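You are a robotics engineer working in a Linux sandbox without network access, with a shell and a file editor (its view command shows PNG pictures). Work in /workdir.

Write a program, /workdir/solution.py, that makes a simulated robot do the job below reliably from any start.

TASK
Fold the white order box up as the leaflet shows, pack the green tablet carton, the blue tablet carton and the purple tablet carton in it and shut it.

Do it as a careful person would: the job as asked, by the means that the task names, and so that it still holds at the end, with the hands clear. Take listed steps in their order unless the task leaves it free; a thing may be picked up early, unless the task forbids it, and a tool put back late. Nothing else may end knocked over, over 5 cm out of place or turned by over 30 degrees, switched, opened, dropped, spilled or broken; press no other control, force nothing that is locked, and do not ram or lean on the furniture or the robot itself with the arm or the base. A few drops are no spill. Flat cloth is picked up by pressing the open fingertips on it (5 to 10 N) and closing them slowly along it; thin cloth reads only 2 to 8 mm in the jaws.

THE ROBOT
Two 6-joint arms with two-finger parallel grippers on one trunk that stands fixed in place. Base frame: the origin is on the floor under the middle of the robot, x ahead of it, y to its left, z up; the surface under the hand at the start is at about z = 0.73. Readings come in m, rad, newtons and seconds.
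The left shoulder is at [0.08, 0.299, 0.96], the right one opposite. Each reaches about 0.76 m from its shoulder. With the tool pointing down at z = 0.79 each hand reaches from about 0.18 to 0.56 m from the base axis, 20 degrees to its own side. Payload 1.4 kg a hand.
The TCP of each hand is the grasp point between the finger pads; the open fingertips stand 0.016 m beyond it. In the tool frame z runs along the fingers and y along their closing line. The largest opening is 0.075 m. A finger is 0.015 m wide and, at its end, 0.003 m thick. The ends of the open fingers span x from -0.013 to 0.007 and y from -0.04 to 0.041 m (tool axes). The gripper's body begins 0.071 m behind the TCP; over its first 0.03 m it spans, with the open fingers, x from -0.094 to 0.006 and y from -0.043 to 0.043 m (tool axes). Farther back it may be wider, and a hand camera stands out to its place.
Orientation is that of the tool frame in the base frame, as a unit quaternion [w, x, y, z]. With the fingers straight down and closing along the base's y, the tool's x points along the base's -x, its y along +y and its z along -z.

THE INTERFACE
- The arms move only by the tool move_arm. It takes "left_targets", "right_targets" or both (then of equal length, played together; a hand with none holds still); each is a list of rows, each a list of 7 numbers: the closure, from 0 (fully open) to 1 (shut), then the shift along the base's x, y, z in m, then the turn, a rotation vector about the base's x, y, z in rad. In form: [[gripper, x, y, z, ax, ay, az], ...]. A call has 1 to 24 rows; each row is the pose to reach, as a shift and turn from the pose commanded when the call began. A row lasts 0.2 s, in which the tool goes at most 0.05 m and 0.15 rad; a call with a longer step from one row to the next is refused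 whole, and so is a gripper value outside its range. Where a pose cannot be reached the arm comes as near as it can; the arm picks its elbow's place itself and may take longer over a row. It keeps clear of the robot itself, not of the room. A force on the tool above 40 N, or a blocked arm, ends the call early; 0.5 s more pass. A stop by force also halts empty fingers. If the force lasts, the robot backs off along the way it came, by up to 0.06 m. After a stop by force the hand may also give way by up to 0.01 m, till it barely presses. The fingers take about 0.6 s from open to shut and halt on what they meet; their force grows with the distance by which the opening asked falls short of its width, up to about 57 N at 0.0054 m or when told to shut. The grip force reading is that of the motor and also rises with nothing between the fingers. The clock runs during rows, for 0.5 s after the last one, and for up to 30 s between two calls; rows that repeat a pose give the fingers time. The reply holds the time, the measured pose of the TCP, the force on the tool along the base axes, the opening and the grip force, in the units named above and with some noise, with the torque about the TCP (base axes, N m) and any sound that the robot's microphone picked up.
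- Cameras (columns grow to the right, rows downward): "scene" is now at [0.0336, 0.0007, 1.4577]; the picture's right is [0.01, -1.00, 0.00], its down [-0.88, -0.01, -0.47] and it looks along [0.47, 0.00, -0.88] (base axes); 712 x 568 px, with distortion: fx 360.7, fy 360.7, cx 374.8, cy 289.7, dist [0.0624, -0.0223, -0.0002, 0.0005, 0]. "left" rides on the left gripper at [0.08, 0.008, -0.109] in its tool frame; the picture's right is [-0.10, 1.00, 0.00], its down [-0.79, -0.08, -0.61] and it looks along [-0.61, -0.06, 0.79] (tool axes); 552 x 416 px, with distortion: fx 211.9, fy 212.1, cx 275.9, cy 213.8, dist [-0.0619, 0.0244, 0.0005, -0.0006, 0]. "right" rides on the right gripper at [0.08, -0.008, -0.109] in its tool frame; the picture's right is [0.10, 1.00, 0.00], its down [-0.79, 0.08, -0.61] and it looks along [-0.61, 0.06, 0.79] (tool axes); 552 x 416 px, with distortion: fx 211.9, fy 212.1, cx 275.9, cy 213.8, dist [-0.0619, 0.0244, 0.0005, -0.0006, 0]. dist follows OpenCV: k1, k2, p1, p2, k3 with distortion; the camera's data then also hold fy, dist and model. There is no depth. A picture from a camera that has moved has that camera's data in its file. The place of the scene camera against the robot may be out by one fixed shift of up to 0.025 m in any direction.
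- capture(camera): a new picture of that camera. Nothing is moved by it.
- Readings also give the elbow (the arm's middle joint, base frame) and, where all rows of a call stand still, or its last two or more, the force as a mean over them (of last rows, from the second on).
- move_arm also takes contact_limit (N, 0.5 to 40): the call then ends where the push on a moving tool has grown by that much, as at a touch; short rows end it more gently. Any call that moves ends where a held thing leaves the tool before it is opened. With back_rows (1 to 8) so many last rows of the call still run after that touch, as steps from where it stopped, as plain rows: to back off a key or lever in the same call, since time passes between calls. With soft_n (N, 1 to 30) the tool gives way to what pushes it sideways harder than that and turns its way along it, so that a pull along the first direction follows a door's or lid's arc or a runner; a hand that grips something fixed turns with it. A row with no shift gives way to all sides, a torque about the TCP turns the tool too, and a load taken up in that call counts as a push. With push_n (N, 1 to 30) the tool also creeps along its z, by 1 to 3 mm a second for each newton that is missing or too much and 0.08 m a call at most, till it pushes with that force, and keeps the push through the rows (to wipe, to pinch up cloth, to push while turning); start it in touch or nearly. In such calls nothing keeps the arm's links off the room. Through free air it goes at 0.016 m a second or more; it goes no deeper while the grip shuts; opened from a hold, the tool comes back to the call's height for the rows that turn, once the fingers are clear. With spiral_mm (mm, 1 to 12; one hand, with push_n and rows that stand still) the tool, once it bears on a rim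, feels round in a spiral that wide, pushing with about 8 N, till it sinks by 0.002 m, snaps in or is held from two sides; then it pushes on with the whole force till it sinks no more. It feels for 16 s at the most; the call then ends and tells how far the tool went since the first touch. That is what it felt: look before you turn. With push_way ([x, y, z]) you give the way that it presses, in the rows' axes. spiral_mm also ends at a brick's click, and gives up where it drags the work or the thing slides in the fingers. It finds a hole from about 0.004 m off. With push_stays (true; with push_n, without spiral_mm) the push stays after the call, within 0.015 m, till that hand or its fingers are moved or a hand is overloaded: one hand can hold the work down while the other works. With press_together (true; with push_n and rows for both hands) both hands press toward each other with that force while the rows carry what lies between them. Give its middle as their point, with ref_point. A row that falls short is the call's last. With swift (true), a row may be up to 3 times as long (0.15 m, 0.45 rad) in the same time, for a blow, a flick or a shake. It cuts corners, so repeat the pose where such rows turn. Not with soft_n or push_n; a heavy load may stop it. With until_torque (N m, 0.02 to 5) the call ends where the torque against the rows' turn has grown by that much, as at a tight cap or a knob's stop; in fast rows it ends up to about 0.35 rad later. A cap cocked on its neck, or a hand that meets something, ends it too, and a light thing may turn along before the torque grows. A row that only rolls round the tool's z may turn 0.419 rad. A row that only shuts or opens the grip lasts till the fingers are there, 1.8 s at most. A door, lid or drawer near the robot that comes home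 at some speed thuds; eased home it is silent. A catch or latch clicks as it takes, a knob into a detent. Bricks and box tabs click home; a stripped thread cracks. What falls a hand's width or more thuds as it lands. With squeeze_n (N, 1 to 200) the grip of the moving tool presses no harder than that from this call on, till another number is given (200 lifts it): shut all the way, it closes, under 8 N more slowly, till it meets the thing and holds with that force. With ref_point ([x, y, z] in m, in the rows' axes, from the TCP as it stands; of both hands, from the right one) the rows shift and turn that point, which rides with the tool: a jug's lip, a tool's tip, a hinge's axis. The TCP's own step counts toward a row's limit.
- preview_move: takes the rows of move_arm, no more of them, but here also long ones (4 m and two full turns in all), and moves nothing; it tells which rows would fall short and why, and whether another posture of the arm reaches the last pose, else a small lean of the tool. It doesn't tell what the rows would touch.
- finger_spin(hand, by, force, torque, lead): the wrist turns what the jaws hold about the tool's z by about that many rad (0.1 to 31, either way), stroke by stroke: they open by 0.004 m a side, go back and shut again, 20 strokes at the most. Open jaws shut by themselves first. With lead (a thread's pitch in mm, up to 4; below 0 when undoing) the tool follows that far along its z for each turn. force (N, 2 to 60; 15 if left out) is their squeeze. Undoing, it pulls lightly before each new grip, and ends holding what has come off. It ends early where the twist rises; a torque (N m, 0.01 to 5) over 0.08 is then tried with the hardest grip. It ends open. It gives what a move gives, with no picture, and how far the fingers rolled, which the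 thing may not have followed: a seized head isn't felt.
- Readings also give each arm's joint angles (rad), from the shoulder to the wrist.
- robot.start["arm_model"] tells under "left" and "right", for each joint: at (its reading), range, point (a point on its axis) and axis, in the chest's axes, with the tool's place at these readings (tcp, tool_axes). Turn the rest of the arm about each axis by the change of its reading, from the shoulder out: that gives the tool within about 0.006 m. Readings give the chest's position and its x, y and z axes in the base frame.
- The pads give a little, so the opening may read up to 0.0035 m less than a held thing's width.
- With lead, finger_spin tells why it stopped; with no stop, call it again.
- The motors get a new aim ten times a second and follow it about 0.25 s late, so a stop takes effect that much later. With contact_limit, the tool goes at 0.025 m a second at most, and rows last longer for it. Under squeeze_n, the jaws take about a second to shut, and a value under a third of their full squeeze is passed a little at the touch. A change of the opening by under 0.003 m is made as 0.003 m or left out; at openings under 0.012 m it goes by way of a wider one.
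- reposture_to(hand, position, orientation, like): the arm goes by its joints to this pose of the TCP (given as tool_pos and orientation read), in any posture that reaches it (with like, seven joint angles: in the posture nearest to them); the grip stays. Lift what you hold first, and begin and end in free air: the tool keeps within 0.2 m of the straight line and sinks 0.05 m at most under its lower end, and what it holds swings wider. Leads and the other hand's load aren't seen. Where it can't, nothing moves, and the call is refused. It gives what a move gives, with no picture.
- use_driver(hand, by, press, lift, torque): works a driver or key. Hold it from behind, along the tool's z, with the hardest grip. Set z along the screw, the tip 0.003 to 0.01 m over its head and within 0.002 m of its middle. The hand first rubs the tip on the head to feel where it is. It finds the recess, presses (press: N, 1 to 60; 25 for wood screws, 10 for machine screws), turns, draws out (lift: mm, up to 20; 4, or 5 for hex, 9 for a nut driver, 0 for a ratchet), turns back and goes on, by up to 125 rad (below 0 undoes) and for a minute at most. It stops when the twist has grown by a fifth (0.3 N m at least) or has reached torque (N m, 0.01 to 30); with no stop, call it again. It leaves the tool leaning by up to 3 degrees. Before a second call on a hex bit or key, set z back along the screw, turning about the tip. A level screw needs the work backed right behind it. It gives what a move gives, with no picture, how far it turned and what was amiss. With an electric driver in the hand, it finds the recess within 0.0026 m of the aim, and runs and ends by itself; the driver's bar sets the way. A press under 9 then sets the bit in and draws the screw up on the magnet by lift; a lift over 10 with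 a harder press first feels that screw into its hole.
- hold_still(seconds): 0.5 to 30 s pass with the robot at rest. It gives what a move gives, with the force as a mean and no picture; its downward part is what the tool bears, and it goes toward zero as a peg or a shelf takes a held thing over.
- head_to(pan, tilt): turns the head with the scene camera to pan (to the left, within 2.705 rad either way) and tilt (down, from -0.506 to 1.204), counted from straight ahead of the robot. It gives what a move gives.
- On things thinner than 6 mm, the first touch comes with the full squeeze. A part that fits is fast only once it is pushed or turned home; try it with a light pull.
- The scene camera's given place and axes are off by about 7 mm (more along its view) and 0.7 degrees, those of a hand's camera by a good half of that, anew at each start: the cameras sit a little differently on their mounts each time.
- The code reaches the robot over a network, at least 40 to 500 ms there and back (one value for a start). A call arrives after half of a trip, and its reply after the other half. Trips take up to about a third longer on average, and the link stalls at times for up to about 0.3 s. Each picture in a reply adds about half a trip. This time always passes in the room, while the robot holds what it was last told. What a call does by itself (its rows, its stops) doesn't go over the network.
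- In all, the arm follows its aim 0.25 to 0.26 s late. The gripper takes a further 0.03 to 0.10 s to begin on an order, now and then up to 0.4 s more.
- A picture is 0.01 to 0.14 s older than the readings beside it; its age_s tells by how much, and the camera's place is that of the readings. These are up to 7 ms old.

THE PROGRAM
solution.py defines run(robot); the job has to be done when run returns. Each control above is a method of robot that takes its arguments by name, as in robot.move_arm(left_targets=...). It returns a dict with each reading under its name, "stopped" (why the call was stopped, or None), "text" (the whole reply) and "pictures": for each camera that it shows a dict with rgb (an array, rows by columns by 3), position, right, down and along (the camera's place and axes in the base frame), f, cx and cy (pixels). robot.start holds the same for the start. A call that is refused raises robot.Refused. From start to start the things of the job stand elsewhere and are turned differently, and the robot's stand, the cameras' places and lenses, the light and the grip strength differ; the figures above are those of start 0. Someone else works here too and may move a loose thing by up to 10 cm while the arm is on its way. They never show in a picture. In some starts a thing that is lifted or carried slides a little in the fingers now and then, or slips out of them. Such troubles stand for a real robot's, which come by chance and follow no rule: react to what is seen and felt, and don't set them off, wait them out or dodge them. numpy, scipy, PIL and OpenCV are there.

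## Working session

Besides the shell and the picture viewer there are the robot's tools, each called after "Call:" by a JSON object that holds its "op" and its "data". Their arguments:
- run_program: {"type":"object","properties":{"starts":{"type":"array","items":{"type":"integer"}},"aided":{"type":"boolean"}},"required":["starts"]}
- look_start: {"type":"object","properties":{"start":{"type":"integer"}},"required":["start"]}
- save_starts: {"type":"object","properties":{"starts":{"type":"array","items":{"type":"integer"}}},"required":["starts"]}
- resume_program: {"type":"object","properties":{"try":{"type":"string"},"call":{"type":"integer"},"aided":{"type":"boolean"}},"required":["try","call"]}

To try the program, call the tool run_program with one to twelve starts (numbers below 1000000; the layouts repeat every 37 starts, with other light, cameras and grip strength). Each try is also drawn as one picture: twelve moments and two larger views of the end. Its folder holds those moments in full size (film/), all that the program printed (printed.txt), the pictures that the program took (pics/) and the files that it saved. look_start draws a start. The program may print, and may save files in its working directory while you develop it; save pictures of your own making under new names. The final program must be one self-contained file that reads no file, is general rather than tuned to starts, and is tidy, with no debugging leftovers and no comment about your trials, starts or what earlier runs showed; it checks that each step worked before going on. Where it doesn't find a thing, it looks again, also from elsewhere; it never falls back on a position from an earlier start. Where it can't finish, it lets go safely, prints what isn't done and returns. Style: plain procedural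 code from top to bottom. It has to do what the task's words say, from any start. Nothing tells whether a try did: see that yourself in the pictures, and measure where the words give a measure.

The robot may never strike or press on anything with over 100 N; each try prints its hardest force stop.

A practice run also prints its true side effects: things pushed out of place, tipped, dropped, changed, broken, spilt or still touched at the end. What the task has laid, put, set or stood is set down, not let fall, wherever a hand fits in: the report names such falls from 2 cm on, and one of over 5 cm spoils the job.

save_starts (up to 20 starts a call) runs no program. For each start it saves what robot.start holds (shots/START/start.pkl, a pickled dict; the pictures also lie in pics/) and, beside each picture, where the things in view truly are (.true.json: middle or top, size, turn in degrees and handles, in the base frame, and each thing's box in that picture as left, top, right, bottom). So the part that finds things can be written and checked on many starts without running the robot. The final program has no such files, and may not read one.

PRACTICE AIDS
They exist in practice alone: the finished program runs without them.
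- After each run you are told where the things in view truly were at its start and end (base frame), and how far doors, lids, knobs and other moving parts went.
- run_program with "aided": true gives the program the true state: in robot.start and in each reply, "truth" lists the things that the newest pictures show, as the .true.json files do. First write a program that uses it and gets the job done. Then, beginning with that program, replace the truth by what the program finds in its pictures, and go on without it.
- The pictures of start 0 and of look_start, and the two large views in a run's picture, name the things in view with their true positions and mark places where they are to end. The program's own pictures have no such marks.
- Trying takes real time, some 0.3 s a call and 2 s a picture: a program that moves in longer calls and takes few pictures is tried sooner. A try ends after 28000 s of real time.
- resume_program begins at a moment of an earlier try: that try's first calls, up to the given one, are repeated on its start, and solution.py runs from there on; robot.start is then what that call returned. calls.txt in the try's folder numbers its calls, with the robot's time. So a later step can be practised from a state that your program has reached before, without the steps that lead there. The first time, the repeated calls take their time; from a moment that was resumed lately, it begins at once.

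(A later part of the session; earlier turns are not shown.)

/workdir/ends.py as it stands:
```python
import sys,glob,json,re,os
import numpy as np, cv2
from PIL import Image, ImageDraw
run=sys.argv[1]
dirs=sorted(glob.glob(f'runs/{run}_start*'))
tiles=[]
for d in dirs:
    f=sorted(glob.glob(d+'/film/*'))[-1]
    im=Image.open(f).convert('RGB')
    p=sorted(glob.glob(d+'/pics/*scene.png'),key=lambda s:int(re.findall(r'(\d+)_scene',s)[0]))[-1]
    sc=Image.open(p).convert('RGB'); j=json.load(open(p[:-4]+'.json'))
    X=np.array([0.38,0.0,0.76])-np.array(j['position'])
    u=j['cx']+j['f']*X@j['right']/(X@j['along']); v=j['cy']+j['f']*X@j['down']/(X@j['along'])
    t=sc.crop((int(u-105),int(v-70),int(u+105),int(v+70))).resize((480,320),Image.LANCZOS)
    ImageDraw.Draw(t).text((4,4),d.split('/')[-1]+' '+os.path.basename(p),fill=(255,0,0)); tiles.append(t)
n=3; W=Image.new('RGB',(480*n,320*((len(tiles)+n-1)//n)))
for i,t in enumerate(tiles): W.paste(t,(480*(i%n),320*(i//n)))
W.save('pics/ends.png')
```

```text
truly, at the end (base frame, m): white order box middle [0.388, 0.085, 0.731], turned 13.0 degrees; green tablet carton middle [0.389, 0.087, 0.741], turned -80.0 degrees; white order box inside top [0.388, 0.087, 0.733], turned 13.0 degrees; blue tablet carton middle [0.435, 0.103, 0.741], turned 102.0 degrees; purple tablet carton middle [0.337, 0.083, 0.741], turned -80.0 degrees; grooved post middle [0.443, -0.53, 0.794], turned -90.0 degrees; grooved post middle [0.443, -0.474, 0.794], turned -90.0 degrees; grooved post middle [0.443, -0.586, 0.794], turned -90.0 degrees; peg board middle [0.443, -0.53, 0.744], turned -90.0 degrees
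truly, parts that move: white order box right front ear turns from 90 (shut) to 0 (open) degrees: -0 at the start, -25.4 to 172 on the way, 89.5 at the end; white order box right side turns from 90 (shut) to 0 (open) degrees: 0 at the start, 0 to 145 on the way, 89.7 at the end; white order box front wall turns from 90 (shut) to 0 (open) degrees: -0 at the start, -0.3 to 90 on the way, 89.4 at the end; white order box wall top turns from 90 (shut) to 0 (open) degrees: -0 at the start, -0 to 98.3 on the way, 85.4 at the end; white order box inner wall turns from 90 (shut) to 0 (open) degrees: 0 at the start, -2.2 to 109.9 on the way, 94.8 at the end; white order box right back ear turns from 90 (shut) to 0 (open) degrees: 0 at the start, -25.3 to 172 on the way, 87.9 at the end; white order box back wall turns from 90 (shut) to 0 (open) degrees: -0 at the start, -0.2 to 90.8 on the way, 87.1 at the end; white order box right lid wing turns from 90 (shut) to 0 (open) degrees: 0 at the start, 0 to 167.1 on the way, 93 at the end
The box is folded, packed and shut.

start 7015: the program ran to its end; ended at 1201 s after 690 calls; force stops 0; side effects: none; picture: runs/102_start7015/film.png
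truly, at the start (base frame, m): white order box middle [0.382, -0.039, 0.731], turned -112.0 degrees; green tablet carton middle [0.273, 0.157, 0.738], turned 73.0 degrees; white order box inside top [0.383, -0.039, 0.733], turned -112.0 degrees; blue tablet carton middle [0.565, 0.172, 0.738], turned 173.0 degrees; purple tablet carton middle [0.349, -0.284, 0.738], turned -91.0 degrees; white order box right side middle [0.342, -0.138, 0.731], turned to 0.0 degrees (shut 90.0, open 0.0); white order box right back ear middle [0.414, -0.166, 0.731], turned to 0.0 degrees (shut 90.0, open 0.0); white order box left front ear middle [0.348, 0.09, 0.731], turned to -0.0 degrees (shut 90.0, open 0.0); white order box right front ear middle [0.269, -0.109, 0.731], turned to -0.0 degrees (shut 90.0, open 0.0); white order box back wall middle [0.454, -0.067, 0.731], turned to -0.0 degrees (shut 90.0, open 0.0); white order box right lid wing middle [0.487, -0.184, 0.731], turned to 0.0 degrees (shut 90.0, open 0.0); white order box left side middle [0.421, 0.061, 0.731], turned to 0.0 degrees (shut 90.0, open 0.0); white order box front wall middle [0.31, -0.01, 0.731], turned to -0.0 degrees (shut 90.0, open 0.0); white order box wall top middle [0.288, -0.002, 0.731], turned to -0.0 degrees (shut 90.0, open 0.0); white order box lid middle [0.521, -0.094, 0.731], turned to -0.0 degrees (shut 90.0, open 0.0); white order box inner wall middle [0.266, 0.007, 0.731], turned to 0.0 degrees (shut 90.0, open 0.0)
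truly, at the end (base frame, m): white order box middle [0.371, -0.034, 0.731], turned 177.0 degrees; green tablet carton middle [0.372, -0.041, 0.741], turned 86.0 degrees; white order box inside top [0.371, -0.036, 0.733], turned 177.0 degrees; blue tablet carton middle [0.424, -0.048, 0.741], turned -92.0 degrees; purple tablet carton middle [0.319, -0.039, 0.741], turned -93.0 degrees; grooved post middle [0.393, -0.53, 0.794], turned -90.0 degrees; grooved post middle [0.393, -0.474, 0.794], turned -90.0 degrees; grooved post middle [0.393, -0.586, 0.794], turned -90.0 degrees; peg board middle [0.393, -0.53, 0.744], turned -90.0 degrees; battery middle [0.503, -0.523, 0.755], turned -90.0 degrees
truly, parts that move: white order box right side turns from 90 (shut) to 0 (open) degrees: 0 at the start, 0 to 143.9 on the way, 89.9 at the end; white order box right back ear turns from 90 (shut) to 0 (open) degrees: 0 at the start, -19.8 to 172 on the way, 90.2 at the end; white order box left front ear turns from 90 (shut) to 0 (open) degrees: -0 at the start, -22.2 to 172 on the way, 89.5 at the end; white order box right front ear turns from 90 (shut) to 0 (open) degrees: -0 at the start, -19.8 to 172 on the way, 89.5 at the end; white order box back wall turns from 90 (shut) to 0 (open) degrees: -0 at the start, -0.5 to 90.7 on the way, 87.1 at the end; white order box right lid wing turns from 90 (shut) to 0 (open) degrees: 0 at the start, 0 to 168.3 on the way, 90.2 at the end; white order box left side turns from 90 (shut) to 0 (open) degrees: 0 at the start, 0 to 143.8 on the way, 89.8 at the end; white order box front wall turns from 90 (shut) to 0 (open) degrees: -0 at the start, -0.3 to 90.4 on the way, 89.3 at the end
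The box is folded, packed and shut.

start 7016: the program ran to its end; ended at 1322 s after 762 calls; force stops 0; side effects: none; picture: runs/102_start7016/film.png
truly, at the start (base frame, m): white order box middle [0.432, -0.127, 0.731], turned 145.0 degrees; green tablet carton middle [0.383, 0.116, 0.738], turned 140.0 degrees; white order box inside top [0.431, -0.129, 0.733], turned 145.0 degrees; blue tablet carton middle [0.665, -0.071, 0.738], turned 174.0 degrees; purple tablet carton middle [0.489, -0.418, 0.738], turned -158.0 degrees; white order box right front ear middle [0.39, -0.001, 0.731], turned to -0.0 degrees (shut 90.0, open 0.0); white order box lid middle [0.346, -0.249, 0.731], turned to -0.0 degrees (shut 90.0, open 0.0); white order box lid flap middle [0.307, -0.305, 0.731], turned to 0.0 degrees (shut 90.0, open 0.0); white order box right side middle [0.344, -0.066, 0.731], turned to 0.0 degrees (shut 90.0, open 0.0); white order box right lid wing middle [0.265, -0.196, 0.731], turned to 0.0 degrees (shut 90.0, open 0.0); white order box back wall middle [0.387, -0.19, 0.731], turned to -0.0 degrees (shut 90.0, open 0.0); white order box right back ear middle [0.3, -0.128, 0.731], turned to 0.0 degrees (shut 90.0, open 0.0); white order box left lid wing middle [0.423, -0.307, 0.731], turned to 0.0 degrees (shut 90.0, open 0.0); white order box wall top middle [0.49, -0.045, 0.731], turned to -0.0 degrees (shut 90.0, open 0.0); white order box left back ear middle [0.475, -0.251, 0.731], turned to 0.0 degrees (shut 90.0, open 0.0); white order box front wall middle [0.476, -0.064, 0.731], turned to -0.0 degrees (shut 90.0, open 0.0)
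truly, at the end (base frame, m): white order box middle [0.372, -0.077, 0.731], turned 176.0 degrees; green tablet carton middle [0.372, -0.084, 0.741], turned 86.0 degrees; white order box inside top [0.372, -0.079, 0.733], turned 176.0 degrees; blue tablet carton middle [0.421, -0.079, 0.741], turned 86.0 degrees; purple tablet carton middle [0.321, -0.073, 0.741], turned 87.0 degrees; grooved post middle [0.443, -0.524, 0.794], turned -90.0 degrees; grooved post middle [0.443, -0.58, 0.794], turned -90.0 degrees; grooved post middle [0.443, -0.636, 0.794], turned -90.0 degrees; peg board middle [0.443, -0.58, 0.744], turned -90.0 degrees
truly, parts that move: white order box right front ear turns from 90 (shut) to 0 (open) degrees: -0 at the start, -24.3 to 164.8 on the way, 89.5 at the end; white order box lid turns from 90 (shut) to 0 (open) degrees: -0 at the start, -2.5 to 95.2 on the way, 94.6 at the end; white order box lid flap turns from 90 (shut) to 0 (open) degrees: 0 at the start, 0 to 114.2 on the way, 84.9 at the end; white order box right side turns from 90 (shut) to 0 (open) degrees: 0 at the start, 0 to 144.6 on the way, 91.2 at the end; white order box right lid wing turns from 90 (shut) to 0 (open) degrees: 0 at the start, 0 to 158.9 on the way, 88.7 at the end; white order box back wall turns from 90 (shut) to 0 (open) degrees: -0 at the start, -0.3 to 90.7 on the way, 87 at the end; white order box right back ear turns from 90 (shut) to 0 (open) degrees: 0 at the start, -24.3 to 172 on the way, 90.2 at the end; white order box left lid wing turns from 90 (shut) to 0 (open) degrees: 0 at the start, 0 to 172 on the way, 96.4 at the end
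The box is folded, packed and shut.

start 7017: the program ran to its end; ended at 1215 s after 697 calls; force stops 0; side effects: none; picture: runs/102_start7017/film.png
truly, at the start (base frame, m): white order box middle [0.463, 0.181, 0.731], turned -114.0 degrees; green tablet carton middle [0.32, 0.338, 0.738], turned 13.0 degrees; white order box inside top [0.465, 0.181, 0.733], turned -114.0 degrees; blue tablet carton middle [0.564, 0.359, 0.738], turned -140.0 degrees; purple tablet carton middle [0.401, -0.086, 0.738], turned 168.0 degrees; white order box right front ear middle [0.348, 0.115, 0.731], turned to -0.0 degrees (shut 90.0, open 0.0); white order box right side middle [0.42, 0.083, 0.731], turned to 0.0 degrees (shut 90.0, open 0.0); white order box inner wall middle [0.349, 0.231, 0.731], turned to 0.0 degrees (shut 90.0, open 0.0); white order box wall top middle [0.37, 0.222, 0.731], turned to -0.0 degrees (shut 90.0, open 0.0); white order box front wall middle [0.392, 0.212, 0.731], turned to -0.0 degrees (shut 90.0, open 0.0); white order box right back ear middle [0.491, 0.053, 0.731], turned to 0.0 degrees (shut 90.0, open 0.0); white order box left front ear middle [0.434, 0.311, 0.731], turned to -0.0 degrees (shut 90.0, open 0.0); white order box left side middle [0.506, 0.28, 0.731], turned to 0.0 degrees (shut 90.0, open 0.0); white order box right lid wing middle [0.563, 0.032, 0.731], turned to 0.0 degrees (shut 90.0, open 0.0); white order box back wall middle [0.534, 0.15, 0.731], turned to -0.0 degrees (shut 90.0, open 0.0); grooved post middle [0.443, -0.324, 0.794], turned -90.0 degrees
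truly, at the end (base frame, m): white order box middle [0.365, 0.067, 0.731], turned 2.0 degrees; green tablet carton middle [0.365, 0.071, 0.741], turned -89.0 degrees; white order box inside top [0.365, 0.068, 0.733], turned 2.0 degrees; blue tablet carton middle [0.312, 0.071, 0.741], turned -86.0 degrees; purple tablet carton middle [0.416, 0.072, 0.741], turned -88.0 degrees; grooved post middle [0.443, -0.436, 0.794], turned -90.0 degrees; grooved post middle [0.443, -0.38, 0.794], turned -90.0 degrees; grooved post middle [0.443, -0.324, 0.794], turned -90.0 degrees; peg board middle [0.443, -0.38, 0.744], turned -90.0 degrees
truly, parts that move: white order box right front ear turns from 90 (shut) to 0 (open) degrees: -0 at the start, -30.9 to 172 on the way, 89.5 at the end; white order box right side turns from 90 (shut) to 0 (open) degrees: 0 at the start, 0 to 147.1 on the way, 89.8 at the end; white order box inner wall turns from 90 (shut) to 0 (open) degrees: 0 at the start, -2.3 to 109.2 on the way, 96.5 at the end; white order box wall top turns from 90 (shut) to 0 (open) degrees: -0 at the start, -0 to 98.4 on the way, 84 at the end; white order box front wall turns from 90 (shut) to 0 (open) degrees: -0 at the start, -0.2 to 90.7 on the way, 89.4 at the end; white order box right back ear turns from 90 (shut) to 0 (open) degrees: 0 at the start, -30.8 to 172 on the way, 94.9 at the end; white order box left front ear turns from 90 (shut) to 0 (open) degrees: -0 at the start, -17.6 to 162.3 on the way, 89.5 at the end; white order box left side turns from 90 (shut) to 0 (open) degrees: 0 at the start, 0 to 142.6 on the way, 89.8 at the end
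The box is folded, packed and shut.

start 7018: the program ran to its end; ended at 1252 s after 738 calls; force stops 1, the hardest at 40 N; side effects: none; picture: runs/102_start7018/film.png
truly, at the start (base frame, m): white order box middle [0.345, 0.02, 0.731], turned -93.0 degrees; green tablet carton middle [0.277, 0.215, 0.738], turned 51.0 degrees; white order box inside top [0.346, 0.02, 0.733], turned -93.0 degrees; blue tablet carton middle [0.603, 0.251, 0.738], turned -107.0 degrees; purple tablet carton middle [0.367, -0.24, 0.738], turned 57.0 degrees; white order box right side middle [0.34, -0.087, 0.731], turned to 0.0 degrees (shut 90.0, open 0.0); white order box right front ear middle [0.261, -0.083, 0.731], turned to -0.0 degrees (shut 90.0, open 0.0); white order box left side middle [0.349, 0.127, 0.731], turned to 0.0 degrees (shut 90.0, open 0.0); white order box right back ear middle [0.416, -0.09, 0.731], turned to 0.0 degrees (shut 90.0, open 0.0); white order box left front ear middle [0.271, 0.13, 0.731], turned to -0.0 degrees (shut 90.0, open 0.0); white order box front wall middle [0.267, 0.023, 0.731], turned to -0.0 degrees (shut 90.0, open 0.0); white order box left back ear middle [0.426, 0.123, 0.731], turned to 0.0 degrees (shut 90.0, open 0.0); white order box wall top middle [0.244, 0.025, 0.731], turned to -0.0 degrees (shut 90.0, open 0.0); white order box back wall middle [0.422, 0.016, 0.731], turned to -0.0 degrees (shut 90.0, open 0.0); white order box inner wall middle [0.22, 0.026, 0.731], turned to 0.0 degrees (shut 90.0, open 0.0); white order box right lid wing middle [0.492, -0.084, 0.731], turned to 0.0 degrees (shut 90.0, open 0.0)
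truly, at the end (base frame, m): white order box middle [0.377, 0.099, 0.731], turned 3.0 degrees; green tablet carton middle [0.376, 0.103, 0.741], turned 93.0 degrees; white order box inside top [0.377, 0.1, 0.733], turned 3.0 degrees; blue tablet carton middle [0.327, 0.1, 0.741], turned 95.0 degrees; purple tablet carton middle [0.426, 0.104, 0.741], turned -86.0 degrees; grooved post middle [0.393, -0.486, 0.794], turned -90.0 degrees; grooved post middle [0.393, -0.43, 0.794], turned -90.0 degrees; grooved post middle [0.393, -0.374, 0.794], turned -90.0 degrees; peg board middle [0.393, -0.43, 0.744], turned -90.0 degrees; battery middle [0.503, -0.485, 0.755], turned -90.0 degrees
truly, parts that move: white order box right side turns from 90 (shut) to 0 (open) degrees: 0 at the start, 0 to 144.5 on the way, 89.7 at the end; white order box right front ear turns from 90 (shut) to 0 (open) degrees: -0 at the start, -24 to 171.5 on the way, 89.5 at the end; white order box left side turns from 90 (shut) to 0 (open) degrees: 0 at the start, 0 to 145.8 on the way, 90.2 at the end; white order box right back ear turns from 90 (shut) to 0 (open) degrees: 0 at the start, -24 to 171 on the way, 87.2 at the end; white order box left front ear turns from 90 (shut) to 0 (open) degrees: -0 at the start, -27.4 to 172 on the way, 89.5 at the end; white order box front wall turns from 90 (shut) to 0 (open) degrees: -0 at the start, -0.6 to 90.5 on the way, 89.3 at the end; white order box left back ear turns from 90 (shut) to 0 (open) degrees: 0 at the start, -27.4 to 172 on the way, 90.2 at the end; white order box wall top turns from 90 (shut) to 0 (open) degrees: -0 at the start, -0 to 102 on the way, 87.9 at the end
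The box is folded, packed and shut.

start 7019: the program ran to its end; ended at 1177 s after 687 calls; force stops 0; side effects: none; picture: runs/102_start7019/film.png
truly, at the start (base frame, m): white order box middle [0.466, -0.005, 0.731], turned -114.0 degrees; green tablet carton middle [0.611, 0.194, 0.738], turned 111.0 degrees; white order box inside top [0.467, -0.005, 0.733], turned -114.0 degrees; blue tablet carton middle [0.519, 0.156, 0.738], turned -160.0 degrees; purple tablet carton middle [0.545, -0.26, 0.738], turned -92.0 degrees; white order box right front ear middle [0.351, -0.071, 0.731], turned to -0.0 degrees (shut 90.0, open 0.0); white order box inner wall middle [0.351, 0.045, 0.731], turned to 0.0 degrees (shut 90.0, open 0.0); white order box wall top middle [0.373, 0.036, 0.731], turned to -0.0 degrees (shut 90.0, open 0.0); white order box right side middle [0.423, -0.103, 0.731], turned to 0.0 degrees (shut 90.0, open 0.0); white order box front wall middle [0.395, 0.026, 0.731], turned to -0.0 degrees (shut 90.0, open 0.0); white order box left front ear middle [0.436, 0.125, 0.731], turned to -0.0 degrees (shut 90.0, open 0.0); white order box right back ear middle [0.493, -0.133, 0.731], turned to 0.0 degrees (shut 90.0, open 0.0); white order box left side middle [0.508, 0.094, 0.731], turned to 0.0 degrees (shut 90.0, open 0.0); white order box back wall middle [0.536, -0.035, 0.731], turned to -0.0 degrees (shut 90.0, open 0.0); white order box right lid wing middle [0.566, -0.154, 0.731], turned to 0.0 degrees (shut 90.0, open 0.0); white order box left back ear middle [0.578, 0.063, 0.731], turned to 0.0 degrees (shut 90.0, open 0.0)
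truly, at the end (base frame, m): white order box middle [0.382, 0.079, 0.731], turned 4.0 degrees; green tablet carton middle [0.38, 0.087, 0.741], turned 93.0 degrees; white order box inside top [0.381, 0.08, 0.733], turned 4.0 degrees; blue tablet carton middle [0.329, 0.08, 0.741], turned 93.0 degrees; purple tablet carton middle [0.427, 0.087, 0.741], turned -86.0 degrees; grooved post middle [0.493, -0.536, 0.794], turned -90.0 degrees; grooved post middle [0.493, -0.48, 0.794], turned -90.0 degrees; grooved post middle [0.493, -0.424, 0.794], turned -90.0 degrees; peg board middle [0.493, -0.48, 0.744], turned -90.0 degrees
truly, parts that move: white order box right front ear turns from 90 (shut) to 0 (open) degrees: -0 at the start, -20.1 to 172 on the way, 89.5 at the end; white order box inner wall turns from 90 (shut) to 0 (open) degrees: 0 at the start, -0.9 to 110.6 on the way, 94.9 at the end; white order box wall top turns from 90 (shut) to 0 (open) degrees: -0 at the start, -0 to 100.5 on the way, 85.2 at the end; white order box right side turns from 90 (shut) to 0 (open) degrees: 0 at the start, 0 to 143 on the way, 89.8 at the end; white order box front wall turns from 90 (shut) to 0 (open) degrees: -0 at the start, -0.1 to 90.6 on the way, 89.4 at the end; white order box left front ear turns from 90 (shut) to 0 (open) degrees: -0 at the start, -27.7 to 172 on the way, 89.5 at the end; white order box right back ear turns from 90 (shut) to 0 (open) degrees: 0 at the start, -20 to 172 on the way, 94.8 at the end; white order box left side turns from 90 (shut) to 0 (open) degrees: 0 at the start, 0 to 145.9 on the way, 89.8 at the end
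The box is folded, packed and shut.

start 7020: the program ran to its end; ended at 1247 s after 693 calls; force stops 0; side effects: none; picture: runs/102_start7020/film.png
truly, at the start (base frame, m): white order box middle [0.487, -0.029, 0.731], turned -143.0 degrees; green tablet carton middle [0.365, 0.276, 0.738], turned 53.0 degrees; white order box inside top [0.488, -0.03, 0.733], turned -143.0 degrees; blue tablet carton middle [0.5, 0.249, 0.738], turned 116.0 degrees; purple tablet carton middle [0.399, -0.289, 0.738], turned 19.0 degrees; white order box inner wall middle [0.412, 0.071, 0.731], turned to 0.0 degrees (shut 90.0, open 0.0); white order box wall top middle [0.426, 0.052, 0.731], turned to -0.0 degrees (shut 90.0, open 0.0); white order box front wall middle [0.44, 0.033, 0.731], turned to -0.0 degrees (shut 90.0, open 0.0); white order box left front ear middle [0.525, 0.099, 0.731], turned to -0.0 degrees (shut 90.0, open 0.0); white order box right front ear middle [0.354, -0.03, 0.731], turned to -0.0 degrees (shut 90.0, open 0.0); white order box right side middle [0.402, -0.093, 0.731], turned to 0.0 degrees (shut 90.0, open 0.0); white order box left side middle [0.572, 0.036, 0.731], turned to 0.0 degrees (shut 90.0, open 0.0); white order box right back ear middle [0.448, -0.154, 0.731], turned to 0.0 degrees (shut 90.0, open 0.0); white order box back wall middle [0.534, -0.09, 0.731], turned to -0.0 degrees (shut 90.0, open 0.0); white order box left back ear middle [0.618, -0.025, 0.731], turned to 0.0 degrees (shut 90.0, open 0.0); white order box right lid wing middle [0.501, -0.208, 0.731], turned to 0.0 degrees (shut 90.0, open 0.0)
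truly, at the end (base frame, m): white order box middle [0.374, 0.072, 0.731], turned 1.0 degrees; green tablet carton middle [0.371, 0.079, 0.741], turned 90.0 degrees; white order box inside top [0.374, 0.074, 0.733], turned 1.0 degrees; blue tablet carton middle [0.32, 0.08, 0.741], turned 91.0 degrees; purple tablet carton middle [0.424, 0.082, 0.741], turned 88.0 degrees; grooved post middle [0.493, -0.486, 0.794], turned -90.0 degrees; grooved post middle [0.493, -0.43, 0.794], turned -90.0 degrees; grooved post middle [0.493, -0.374, 0.794], turned -90.0 degrees
truly, parts that move: white order box inner wall turns from 90 (shut) to 0 (open) degrees: 0 at the start, -2 to 112.9 on the way, 92.5 at the end; white order box wall top turns from 90 (shut) to 0 (open) degrees: -0 at the start, -0 to 102.5 on the way, 87.7 at the end; white order box front wall turns from 90 (shut) to 0 (open) degrees: -0 at the start, -0.2 to 90.7 on the way, 89.3 at the end; white order box left front ear turns from 90 (shut) to 0 (open) degrees: -0 at the start, -27.9 to 172 on the way, 89.5 at the end; white order box right front ear turns from 90 (shut) to 0 (open) degrees: -0 at the start, -27.1 to 171.7 on the way, 89.5 at the end; white order box right side turns from 90 (shut) to 0 (open) degrees: 0 at the start, 0 to 145.6 on the way, 89.7 at the end; white order box left side turns from 90 (shut) to 0 (open) degrees: 0 at the start, 0 to 146.2 on the way, 89.7 at the end; white order box right back ear turns from 90 (shut) to 0 (open) degrees: 0 at the start, -27.1 to 172 on the way, 88.2 at the end
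The box is folded, packed and shut.

start 7021: the program ran to its end; ended at 1363 s after 683 calls; force stops 0; side effects: none; picture: runs/102_start7021/film.png
truly, at the start (base frame, m): white order box middle [0.333, 0.003, 0.731], turned -106.0 degrees; green tablet carton middle [0.29, 0.258, 0.738], turned -4.0 degrees; white order box inside top [0.335, 0.003, 0.733], turned -106.0 degrees; blue tablet carton middle [0.597, 0.121, 0.738], turned -67.0 degrees; purple tablet carton middle [0.495, -0.277, 0.738], turned 40.0 degrees; white order box right side middle [0.303, -0.1, 0.731], turned to 0.0 degrees (shut 90.0, open 0.0); white order box right back ear middle [0.376, -0.121, 0.731], turned to 0.0 degrees (shut 90.0, open 0.0); white order box left front ear middle [0.288, 0.128, 0.731], turned to -0.0 degrees (shut 90.0, open 0.0); white order box left side middle [0.364, 0.106, 0.731], turned to 0.0 degrees (shut 90.0, open 0.0); white order box right front ear middle [0.227, -0.077, 0.731], turned to -0.0 degrees (shut 90.0, open 0.0); white order box back wall middle [0.407, -0.019, 0.731], turned to -0.0 degrees (shut 90.0, open 0.0); white order box front wall middle [0.259, 0.025, 0.731], turned to -0.0 degrees (shut 90.0, open 0.0); white order box right lid wing middle [0.451, -0.133, 0.731], turned to 0.0 degrees (shut 90.0, open 0.0); white order box left back ear middle [0.437, 0.084, 0.731], turned to 0.0 degrees (shut 90.0, open 0.0); white order box wall top middle [0.236, 0.032, 0.731], turned to -0.0 degrees (shut 90.0, open 0.0); white order box inner wall middle [0.214, 0.038, 0.731], turned to -0.0 degrees (shut 90.0, open 0.0)
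truly, at the end (base frame, m): white order box middle [0.399, 0.112, 0.731], turned 11.0 degrees; green tablet carton middle [0.4, 0.118, 0.741], turned -81.0 degrees; white order box inside top [0.399, 0.114, 0.733], turned 11.0 degrees; blue tablet carton middle [0.45, 0.128, 0.741], turned -80.0 degrees; purple tablet carton middle [0.345, 0.109, 0.741], turned -80.0 degrees; grooved post middle [0.393, -0.486, 0.794], turned -90.0 degrees; grooved post middle [0.393, -0.43, 0.794], turned -90.0 degrees; grooved post middle [0.393, -0.374, 0.794], turned -90.0 degrees; peg board middle [0.393, -0.43, 0.744], turned -90.0 degrees; battery middle [0.503, -0.485, 0.755], turned -90.0 degrees; battery middle [0.503, -0.423, 0.755], turned -90.0 degrees
truly, parts that move: white order box right side turns from 90 (shut) to 0 (open) degrees: 0 at the start, 0 to 146.1 on the way, 89.6 at the end; white order box right back ear turns from 90 (shut) to 0 (open) degrees: 0 at the start, -27.9 to 172 on the way, 92 at the end; white order box left front ear turns from 90 (shut) to 0 (open) degrees: -0 at the start, -25.1 to 169.8 on the way, 89.5 at the end; white order box left side turns from 90 (shut) to 0 (open) degrees: 0 at the start, 0 to 144.9 on the way, 89.8 at the end; white order box right front ear turns from 90 (shut) to 0 (open) degrees: -0 at the start, -27.9 to 172 on the way, 89.5 at the end; white order box back wall turns from 90 (shut) to 0 (open) degrees: -0 at the start, -0.3 to 90.7 on the way, 87.1 at the end; white order box front wall turns from 90 (shut) to 0 (open) degrees: -0 at the start, -0.3 to 90.7 on the way, 89.3 at the end; white order box right lid wing turns from 90 (shut) to 0 (open) degrees: 0 at the start, 0 to 172 on the way, 97.4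 at the end
The box is folded, packed and shut.

start 7022: the program ran to its end; ended at 1087 s after 649 calls; force stops 0; side effects: none; picture: runs/102_start7022/film.png
truly, at the start (base frame, m): white order box middle [0.473, -0.013, 0.731], turned -76.0 degrees; green tablet carton middle [0.594, 0.187, 0.738], turned 3.0 degrees; white order box inside top [0.475, -0.013, 0.733], turned -76.0 degrees; blue tablet carton middle [0.317, 0.159, 0.738], turned -148.0 degrees; purple tablet carton middle [0.375, -0.238, 0.738], turned -117.0 degrees; white order box left front ear middle [0.37, 0.071, 0.731], turned to -0.0 degrees (shut 90.0, open 0.0); white order box left side middle [0.447, 0.091, 0.731], turned to 0.0 degrees (shut 90.0, open 0.0); white order box inner wall middle [0.352, -0.044, 0.731], turned to 0.0 degrees (shut 90.0, open 0.0); white order box wall top middle [0.375, -0.038, 0.731], turned to 0.0 degrees (shut 90.0, open 0.0); white order box front wall middle [0.398, -0.032, 0.731], turned to -0.0 degrees (shut 90.0, open 0.0); white order box right front ear middle [0.423, -0.136, 0.731], turned to -0.0 degrees (shut 90.0, open 0.0); white order box left back ear middle [0.521, 0.109, 0.731], turned to 0.0 degrees (shut 90.0, open 0.0); white order box right side middle [0.499, -0.117, 0.731], turned to 0.0 degrees (shut 90.0, open 0.0); white order box back wall middle [0.548, 0.006, 0.731], turned to 0.0 degrees (shut 90.0, open 0.0); white order box left lid wing middle [0.596, 0.118, 0.731], turned to 0.0 degrees (shut 90.0, open 0.0); white order box lid middle [0.618, 0.023, 0.731], turned to 0.0 degrees (shut 90.0, open 0.0)
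truly, at the end (base frame, m): white order box middle [0.345, 0.066, 0.731], turned 1.0 degrees; green tablet carton middle [0.347, 0.072, 0.741], turned -89.0 degrees; white order box inside top [0.345, 0.068, 0.733], turned 1.0 degrees; blue tablet carton middle [0.397, 0.068, 0.741], turned 90.0 degrees; purple tablet carton middle [0.295, 0.072, 0.741], turned 89.0 degrees; grooved post middle [0.443, -0.53, 0.794], turned -90.0 degrees; grooved post middle [0.443, -0.474, 0.794], turned -90.0 degrees; grooved post middle [0.443, -0.586, 0.794], turned -90.0 degrees; peg board middle [0.443, -0.53, 0.744], turned -90.0 degrees
truly, parts that move: white order box left front ear turns from 90 (shut) to 0 (open) degrees: -0 at the start, -15.4 to 172 on the way, 89.5 at the end; white order box left side turns from 90 (shut) to 0 (open) degrees: 0 at the start, 0 to 141.3 on the way, 89.8 at the end; white order box inner wall turns from 90 (shut) to 0 (open) degrees: 0 at the start, -1.2 to 110.2 on the way, 97.6 at the end; white order box wall top turns from 90 (shut) to 0 (open) degrees: 0 at the start, 0 to 98 on the way, 81.4 at the end; white order box front wall turns from 90 (shut) to 0 (open) degrees: -0 at the start, -0.3 to 90.2 on the way, 89.3 at the end; white order box right front ear turns from 90 (shut) to 0 (open) degrees: -0 at the start, -26.2 to 158.1 on the way, 89.5 at the end; white order box left back ear turns from 90 (shut) to 0 (open) degrees: 0 at the start, -15.4 to 171.9 on the way, 93.9 at the end; white order box right side turns from 90 (shut) to 0 (open) degrees: 0 at the start, 0 to 145.3 on the way, 89.7 at the end
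The box is folded, packed and shut.
```

```bash
cd /workdir && python3 ends.py 102 && ls runs/102_start7018 && grep -n -i "stop" runs/102_start7018/calls.txt | head -20; grep -n -i "stop" runs/101_start7009/calls.txt | head
```

```text
calls.txt
film
film.png
pics
printed.txt
solution.py
```

View /workdir/pics/ends.png

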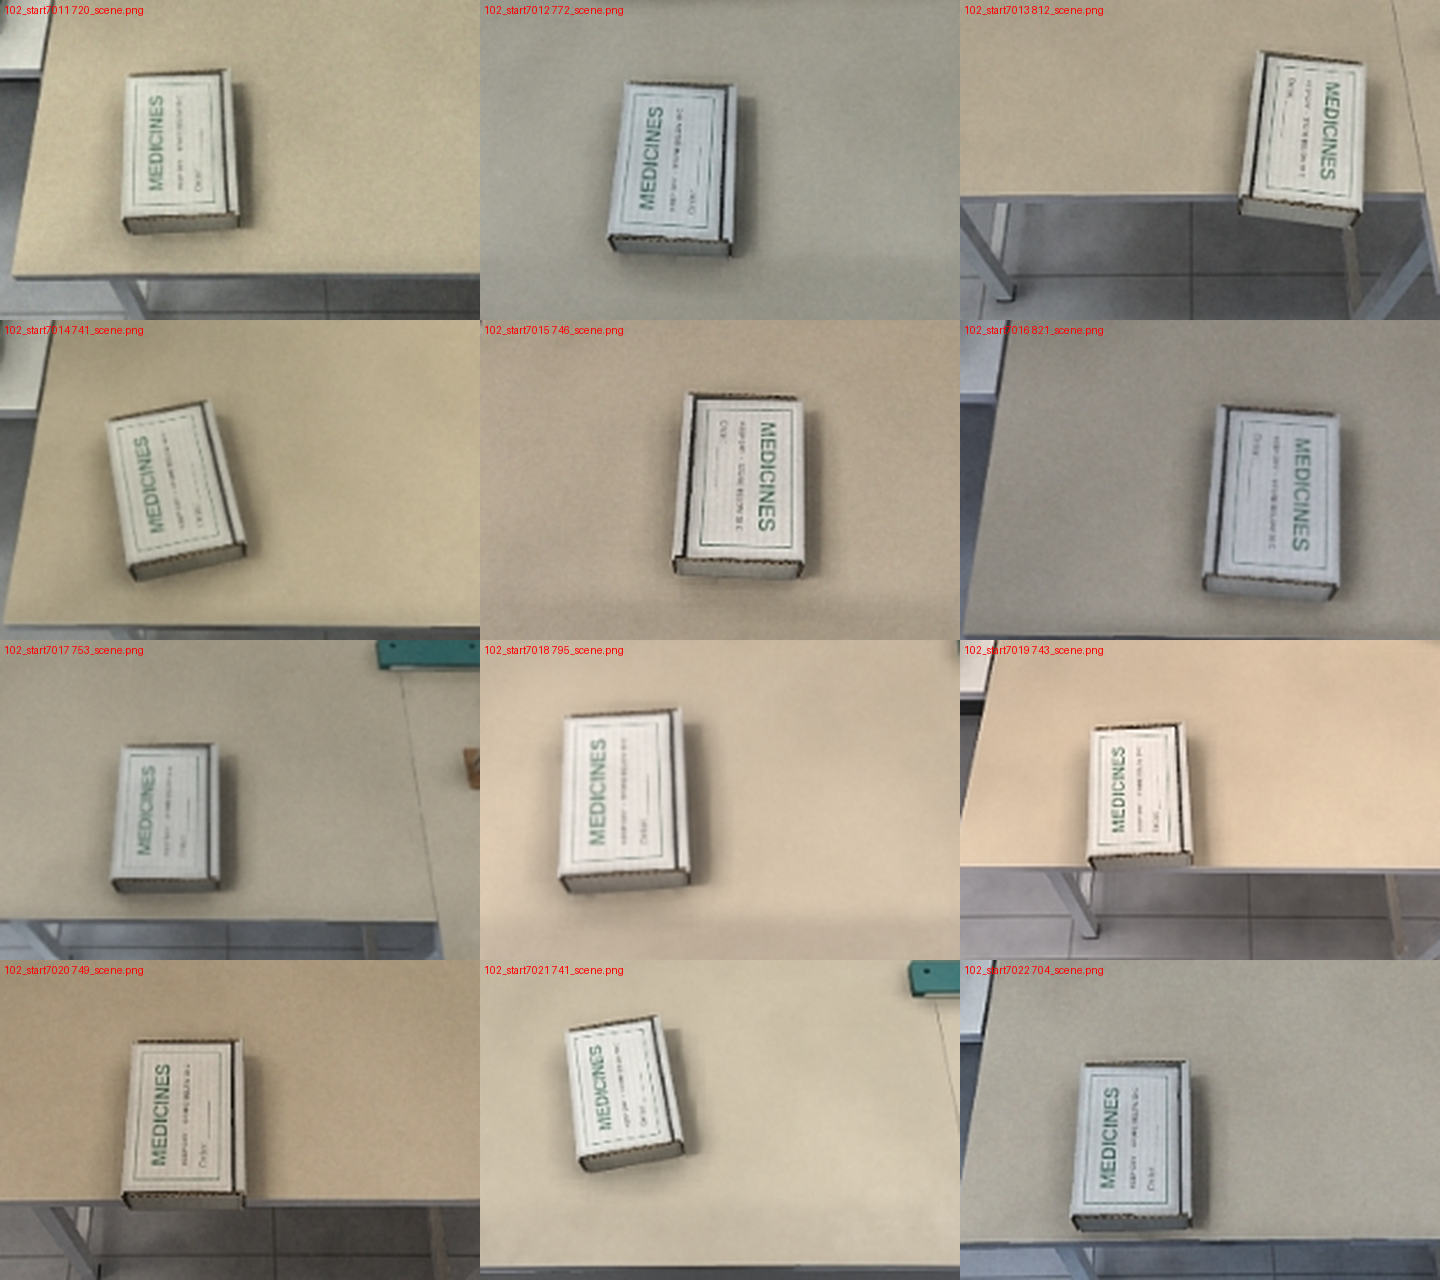

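```bash
cd /workdir && head -5 runs/102_start7018/calls.txt; cut -c1-200 runs/102_start7018/calls.txt | awk '{$1="";$2="";$3="";print}' | sed 's/[0-9.-]\+/N/g' | sort | uniq -c | sort -rn | head -20; cat runs/102_start7018/printed.txt
```

```text
1 3.7 s move_arm
2 9.0 s move_arm
3 10.2 s head_to
4 11.3 s hold_still
5 11.4 s capture
    553    move_arm
    104    hold_still
     80    capture
      1    head_to
The box is folded, packed and shut.
```

Call:
{"op": "run_program", "data": {"starts": [7023,7024,7025,7026,7027,7028,7029,7030,7031,7032,7033,7034]}}

```text
start 7023: the program ran to its end; ended at 1153 s after 715 calls; force stops 0; side effects: none; picture: runs/103_start7023/film.png
truly, at the start (base frame, m): white order box middle [0.401, 0.018, 0.731], turned -57.0 degrees; green tablet carton middle [0.299, 0.197, 0.738], turned 34.0 degrees; white order box inside top [0.402, 0.019, 0.733], turned -57.0 degrees; blue tablet carton middle [0.505, 0.242, 0.738], turned 2.0 degrees; purple tablet carton middle [0.294, -0.316, 0.738], turned 157.0 degrees; white order box left side middle [0.342, 0.107, 0.731], turned to 0.0 degrees (shut 90.0, open 0.0); white order box left front ear middle [0.276, 0.064, 0.731], turned to -0.0 degrees (shut 90.0, open 0.0); white order box left back ear middle [0.407, 0.149, 0.731], turned to 0.0 degrees (shut 90.0, open 0.0); white order box inner wall middle [0.296, -0.05, 0.731], turned to 0.0 degrees (shut 90.0, open 0.0); white order box right front ear middle [0.393, -0.115, 0.731], turned to -0.0 degrees (shut 90.0, open 0.0); white order box wall top middle [0.316, -0.038, 0.731], turned to -0.0 degrees (shut 90.0, open 0.0); white order box front wall middle [0.336, -0.025, 0.731], turned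 to -0.0 degrees (shut 90.0, open 0.0); white order box left lid wing middle [0.475, 0.181, 0.731], turned to 0.0 degrees (shut 90.0, open 0.0); white order box back wall middle [0.465, 0.06, 0.731], turned to -0.0 degrees (shut 90.0, open 0.0); white order box right side middle [0.459, -0.072, 0.731], turned to 0.0 degrees (shut 90.0, open 0.0); white order box lid middle [0.526, 0.099, 0.731], turned to -0.0 degrees (shut 90.0, open 0.0)
truly, at the end (base frame, m): white order box middle [0.373, -0.054, 0.731], turned -174.0 degrees; green tablet carton middle [0.375, -0.058, 0.741], turned -81.0 degrees; white order box inside top [0.373, -0.055, 0.733], turned -174.0 degrees; blue tablet carton middle [0.428, -0.059, 0.741], turned -84.0 degrees; purple tablet carton middle [0.325, -0.068, 0.741], turned -84.0 degrees; grooved post middle [0.393, -0.53, 0.794], turned -90.0 degrees; grooved post middle [0.393, -0.474, 0.794], turned -90.0 degrees; grooved post middle [0.393, -0.586, 0.794], turned -90.0 degrees; peg board middle [0.393, -0.53, 0.744], turned -90.0 degrees; battery middle [0.503, -0.523, 0.755], turned -90.0 degrees
truly, parts that move: white order box left side turns from 90 (shut) to 0 (open) degrees: 0 at the start, 0 to 146.5 on the way, 89.8 at the end; white order box left front ear turns from 90 (shut) to 0 (open) degrees: -0 at the start, -27.9 to 172 on the way, 89.5 at the end; white order box left back ear turns from 90 (shut) to 0 (open) degrees: 0 at the start, -27.9 to 167 on the way, 90 at the end; white order box inner wall turns from 90 (shut) to 0 (open) degrees: 0 at the start, -1.2 to 111.8 on the way, 97.4 at the end; white order box right front ear turns from 90 (shut) to 0 (open) degrees: -0 at the start, -20.9 to 170.5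 on the way, 89.5 at the end; white order box wall top turns from 90 (shut) to 0 (open) degrees: -0 at the start, -0 to 97.9 on the way, 81.5 at the end; white order box front wall turns from 90 (shut) to 0 (open) degrees: -0 at the start, -0.3 to 90.1 on the way, 89.3 at the end; white order box left lid wing turns from 90 (shut) to 0 (open) degrees: 0 at the start, 0 to 171.9 on the way, 95.5 at the end
The box is folded, packed and shut.

start 7024: the program ran to its end; ended at 1278 s after 781 calls; force stops 0; side effects: none; picture: runs/103_start7024/film.png
truly, at the start (base frame, m): white order box middle [0.286, -0.076, 0.731], turned -86.0 degrees; green tablet carton middle [0.363, 0.108, 0.738], turned -167.0 degrees; white order box inside top [0.287, -0.076, 0.733], turned -86.0 degrees; blue tablet carton middle [0.498, 0.176, 0.738], turned 75.0 degrees; purple tablet carton middle [0.35, -0.298, 0.738], turned 155.0 degrees; white order box right side middle [0.294, -0.183, 0.731], turned to 0.0 degrees (shut 90.0, open 0.0); white order box right back ear middle [0.37, -0.177, 0.731], turned to 0.0 degrees (shut 90.0, open 0.0); white order box left back ear middle [0.354, 0.036, 0.731], turned to 0.0 degrees (shut 90.0, open 0.0); white order box left side middle [0.278, 0.031, 0.731], turned to 0.0 degrees (shut 90.0, open 0.0); white order box right front ear middle [0.215, -0.189, 0.731], turned to -0.0 degrees (shut 90.0, open 0.0); white order box back wall middle [0.363, -0.071, 0.731], turned to -0.0 degrees (shut 90.0, open 0.0); white order box front wall middle [0.209, -0.082, 0.731], turned to -0.0 degrees (shut 90.0, open 0.0); white order box wall top middle [0.185, -0.084, 0.731], turned to -0.0 degrees (shut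 90.0, open 0.0); white order box left lid wing middle [0.43, 0.032, 0.731], turned to 0.0 degrees (shut 90.0, open 0.0); white order box left front ear middle [0.199, 0.024, 0.731], turned to -0.0 degrees (shut 90.0, open 0.0); white order box inner wall middle [0.161, -0.086, 0.731], turned to -0.0 degrees (shut 90.0, open 0.0)
truly, at the end (base frame, m): white order box middle [0.359, -0.062, 0.731], turned 178.0 degrees; green tablet carton middle [0.359, -0.069, 0.741], turned -92.0 degrees; white order box inside top [0.359, -0.064, 0.733], turned 178.0 degrees; blue tablet carton middle [0.405, -0.067, 0.741], turned 88.0 degrees; purple tablet carton middle [0.308, -0.064, 0.741], turned -94.0 degrees; grooved post middle [0.343, -0.53, 0.794], turned -90.0 degrees; grooved post middle [0.343, -0.474, 0.794], turned -90.0 degrees; grooved post middle [0.343, -0.586, 0.794], turned -90.0 degrees; peg board middle [0.343, -0.53, 0.744], turned -90.0 degrees; battery middle [0.453, -0.523, 0.755], turned -90.0 degrees; battery middle [0.453, -0.585, 0.755], turned -90.0 degrees
truly, parts that move: white order box right side turns from 90 (shut) to 0 (open) degrees: 0 at the start, 0 to 144.4 on the way, 89.8 at the end; white order box right back ear turns from 90 (shut) to 0 (open) degrees: 0 at the start, -23.7 to 172 on the way, 89.3 at the end; white order box left back ear turns from 90 (shut) to 0 (open) degrees: 0 at the start, -26.8 to 172 on the way, 88 at the end; white order box left side turns from 90 (shut) to 0 (open) degrees: 0 at the start, 0 to 145.5 on the way, 89.9 at the end; white order box right front ear turns from 90 (shut) to 0 (open) degrees: -0 at the start, -23.7 to 172 on the way, 89.5 at the end; white order box back wall turns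 from 90 (shut) to 0 (open) degrees: -0 at the start, -0.5 to 90.7 on the way, 87.1 at the end; white order box front wall turns from 90 (shut) to 0 (open) degrees: -0 at the start, -0.3 to 90.4 on the way, 89.3 at the end; white order box wall top turns from 90 (shut) to 0 (open) degrees: -0 at the start, -0 to 98 on the way, 80.8 at the end
The box is folded, packed and shut.

start 7025: the program ran to its end; ended at 1279 s after 704 calls; force stops 0; side effects: none; picture: runs/103_start7025/film.png
truly, at the start (base frame, m): white order box middle [0.482, -0.013, 0.731], turned -72.0 degrees; green tablet carton middle [0.512, 0.233, 0.738], turned 117.0 degrees; white order box inside top [0.484, -0.012, 0.733], turned -72.0 degrees; blue tablet carton middle [0.651, 0.279, 0.738], turned 102.0 degrees; purple tablet carton middle [0.538, -0.234, 0.738], turned -69.0 degrees; white order box left side middle [0.449, 0.089, 0.731], turned to 0.0 degrees (shut 90.0, open 0.0); white order box left front ear middle [0.374, 0.064, 0.731], turned to -0.0 degrees (shut 90.0, open 0.0); white order box inner wall middle [0.364, -0.052, 0.731], turned to 0.0 degrees (shut 90.0, open 0.0); white order box wall top middle [0.386, -0.044, 0.731], turned to -0.0 degrees (shut 90.0, open 0.0); white order box left back ear middle [0.522, 0.113, 0.731], turned to 0.0 degrees (shut 90.0, open 0.0); white order box front wall middle [0.409, -0.037, 0.731], turned to -0.0 degrees (shut 90.0, open 0.0); white order box right front ear middle [0.441, -0.139, 0.731], turned to -0.0 degrees (shut 90.0, open 0.0); white order box left lid wing middle [0.596, 0.126, 0.731], turned to 0.0 degrees (shut 90.0, open 0.0); white order box right side middle [0.516,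 -0.115, 0.731], turned to 0.0 degrees (shut 90.0, open 0.0); white order box back wall middle [0.556, 0.011, 0.731], turned to -0.0 degrees (shut 90.0, open 0.0); white order box lid middle [0.624, 0.034, 0.731], turned to -0.0 degrees (shut 90.0, open 0.0)
truly, at the end (base frame, m): white order box middle [0.383, 0.074, 0.731], turned 9.0 degrees; green tablet carton middle [0.381, 0.077, 0.741], turned 98.0 degrees; white order box inside top [0.383, 0.076, 0.733], turned 9.0 degrees; blue tablet carton middle [0.33, 0.076, 0.741], turned -81.0 degrees; purple tablet carton middle [0.429, 0.085, 0.741], turned 97.0 degrees; grooved post middle [0.493, -0.486, 0.794], turned -90.0 degrees; grooved post middle [0.493, -0.43, 0.794], turned -90.0 degrees; grooved post middle [0.493, -0.374, 0.794], turned -90.0 degrees
truly, parts that move: white order box left side turns from 90 (shut) to 0 (open) degrees: 0 at the start, 0 to 144.1 on the way, 89.9 at the end; white order box left front ear turns from 90 (shut) to 0 (open) degrees: -0 at the start, -23 to 172 on the way, 89.5 at the end; white order box inner wall turns from 90 (shut) to 0 (open) degrees: 0 at the start, -2.5 to 110.7 on the way, 88.7 at the end; white order box wall top turns from 90 (shut) to 0 (open) degrees: -0 at the start, -0 to 98.4 on the way, 91 at the end; white order box left back ear turns from 90 (shut) to 0 (open) degrees: 0 at the start, -22.9 to 170.9 on the way, 90.2 at the end; white order box front wall turns from 90 (shut) to 0 (open) degrees: -0 at the start, -0.5 to 90.6 on the way, 89.3 at the end; white order box right front ear turns from 90 (shut) to 0 (open) degrees: -0 at the start, -27.9 to 172 on the way, 89.5 at the end; white order box left lid wing turns from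 90 (shut) to 0 (open) degrees: 0 at the start, 0 to 169 on the way, 90 at the end
The box is folded, packed and shut.

start 7026: the program ran to its end; ended at 1094 s after 659 calls; force stops 0; side effects: none; picture: runs/103_start7026/film.png
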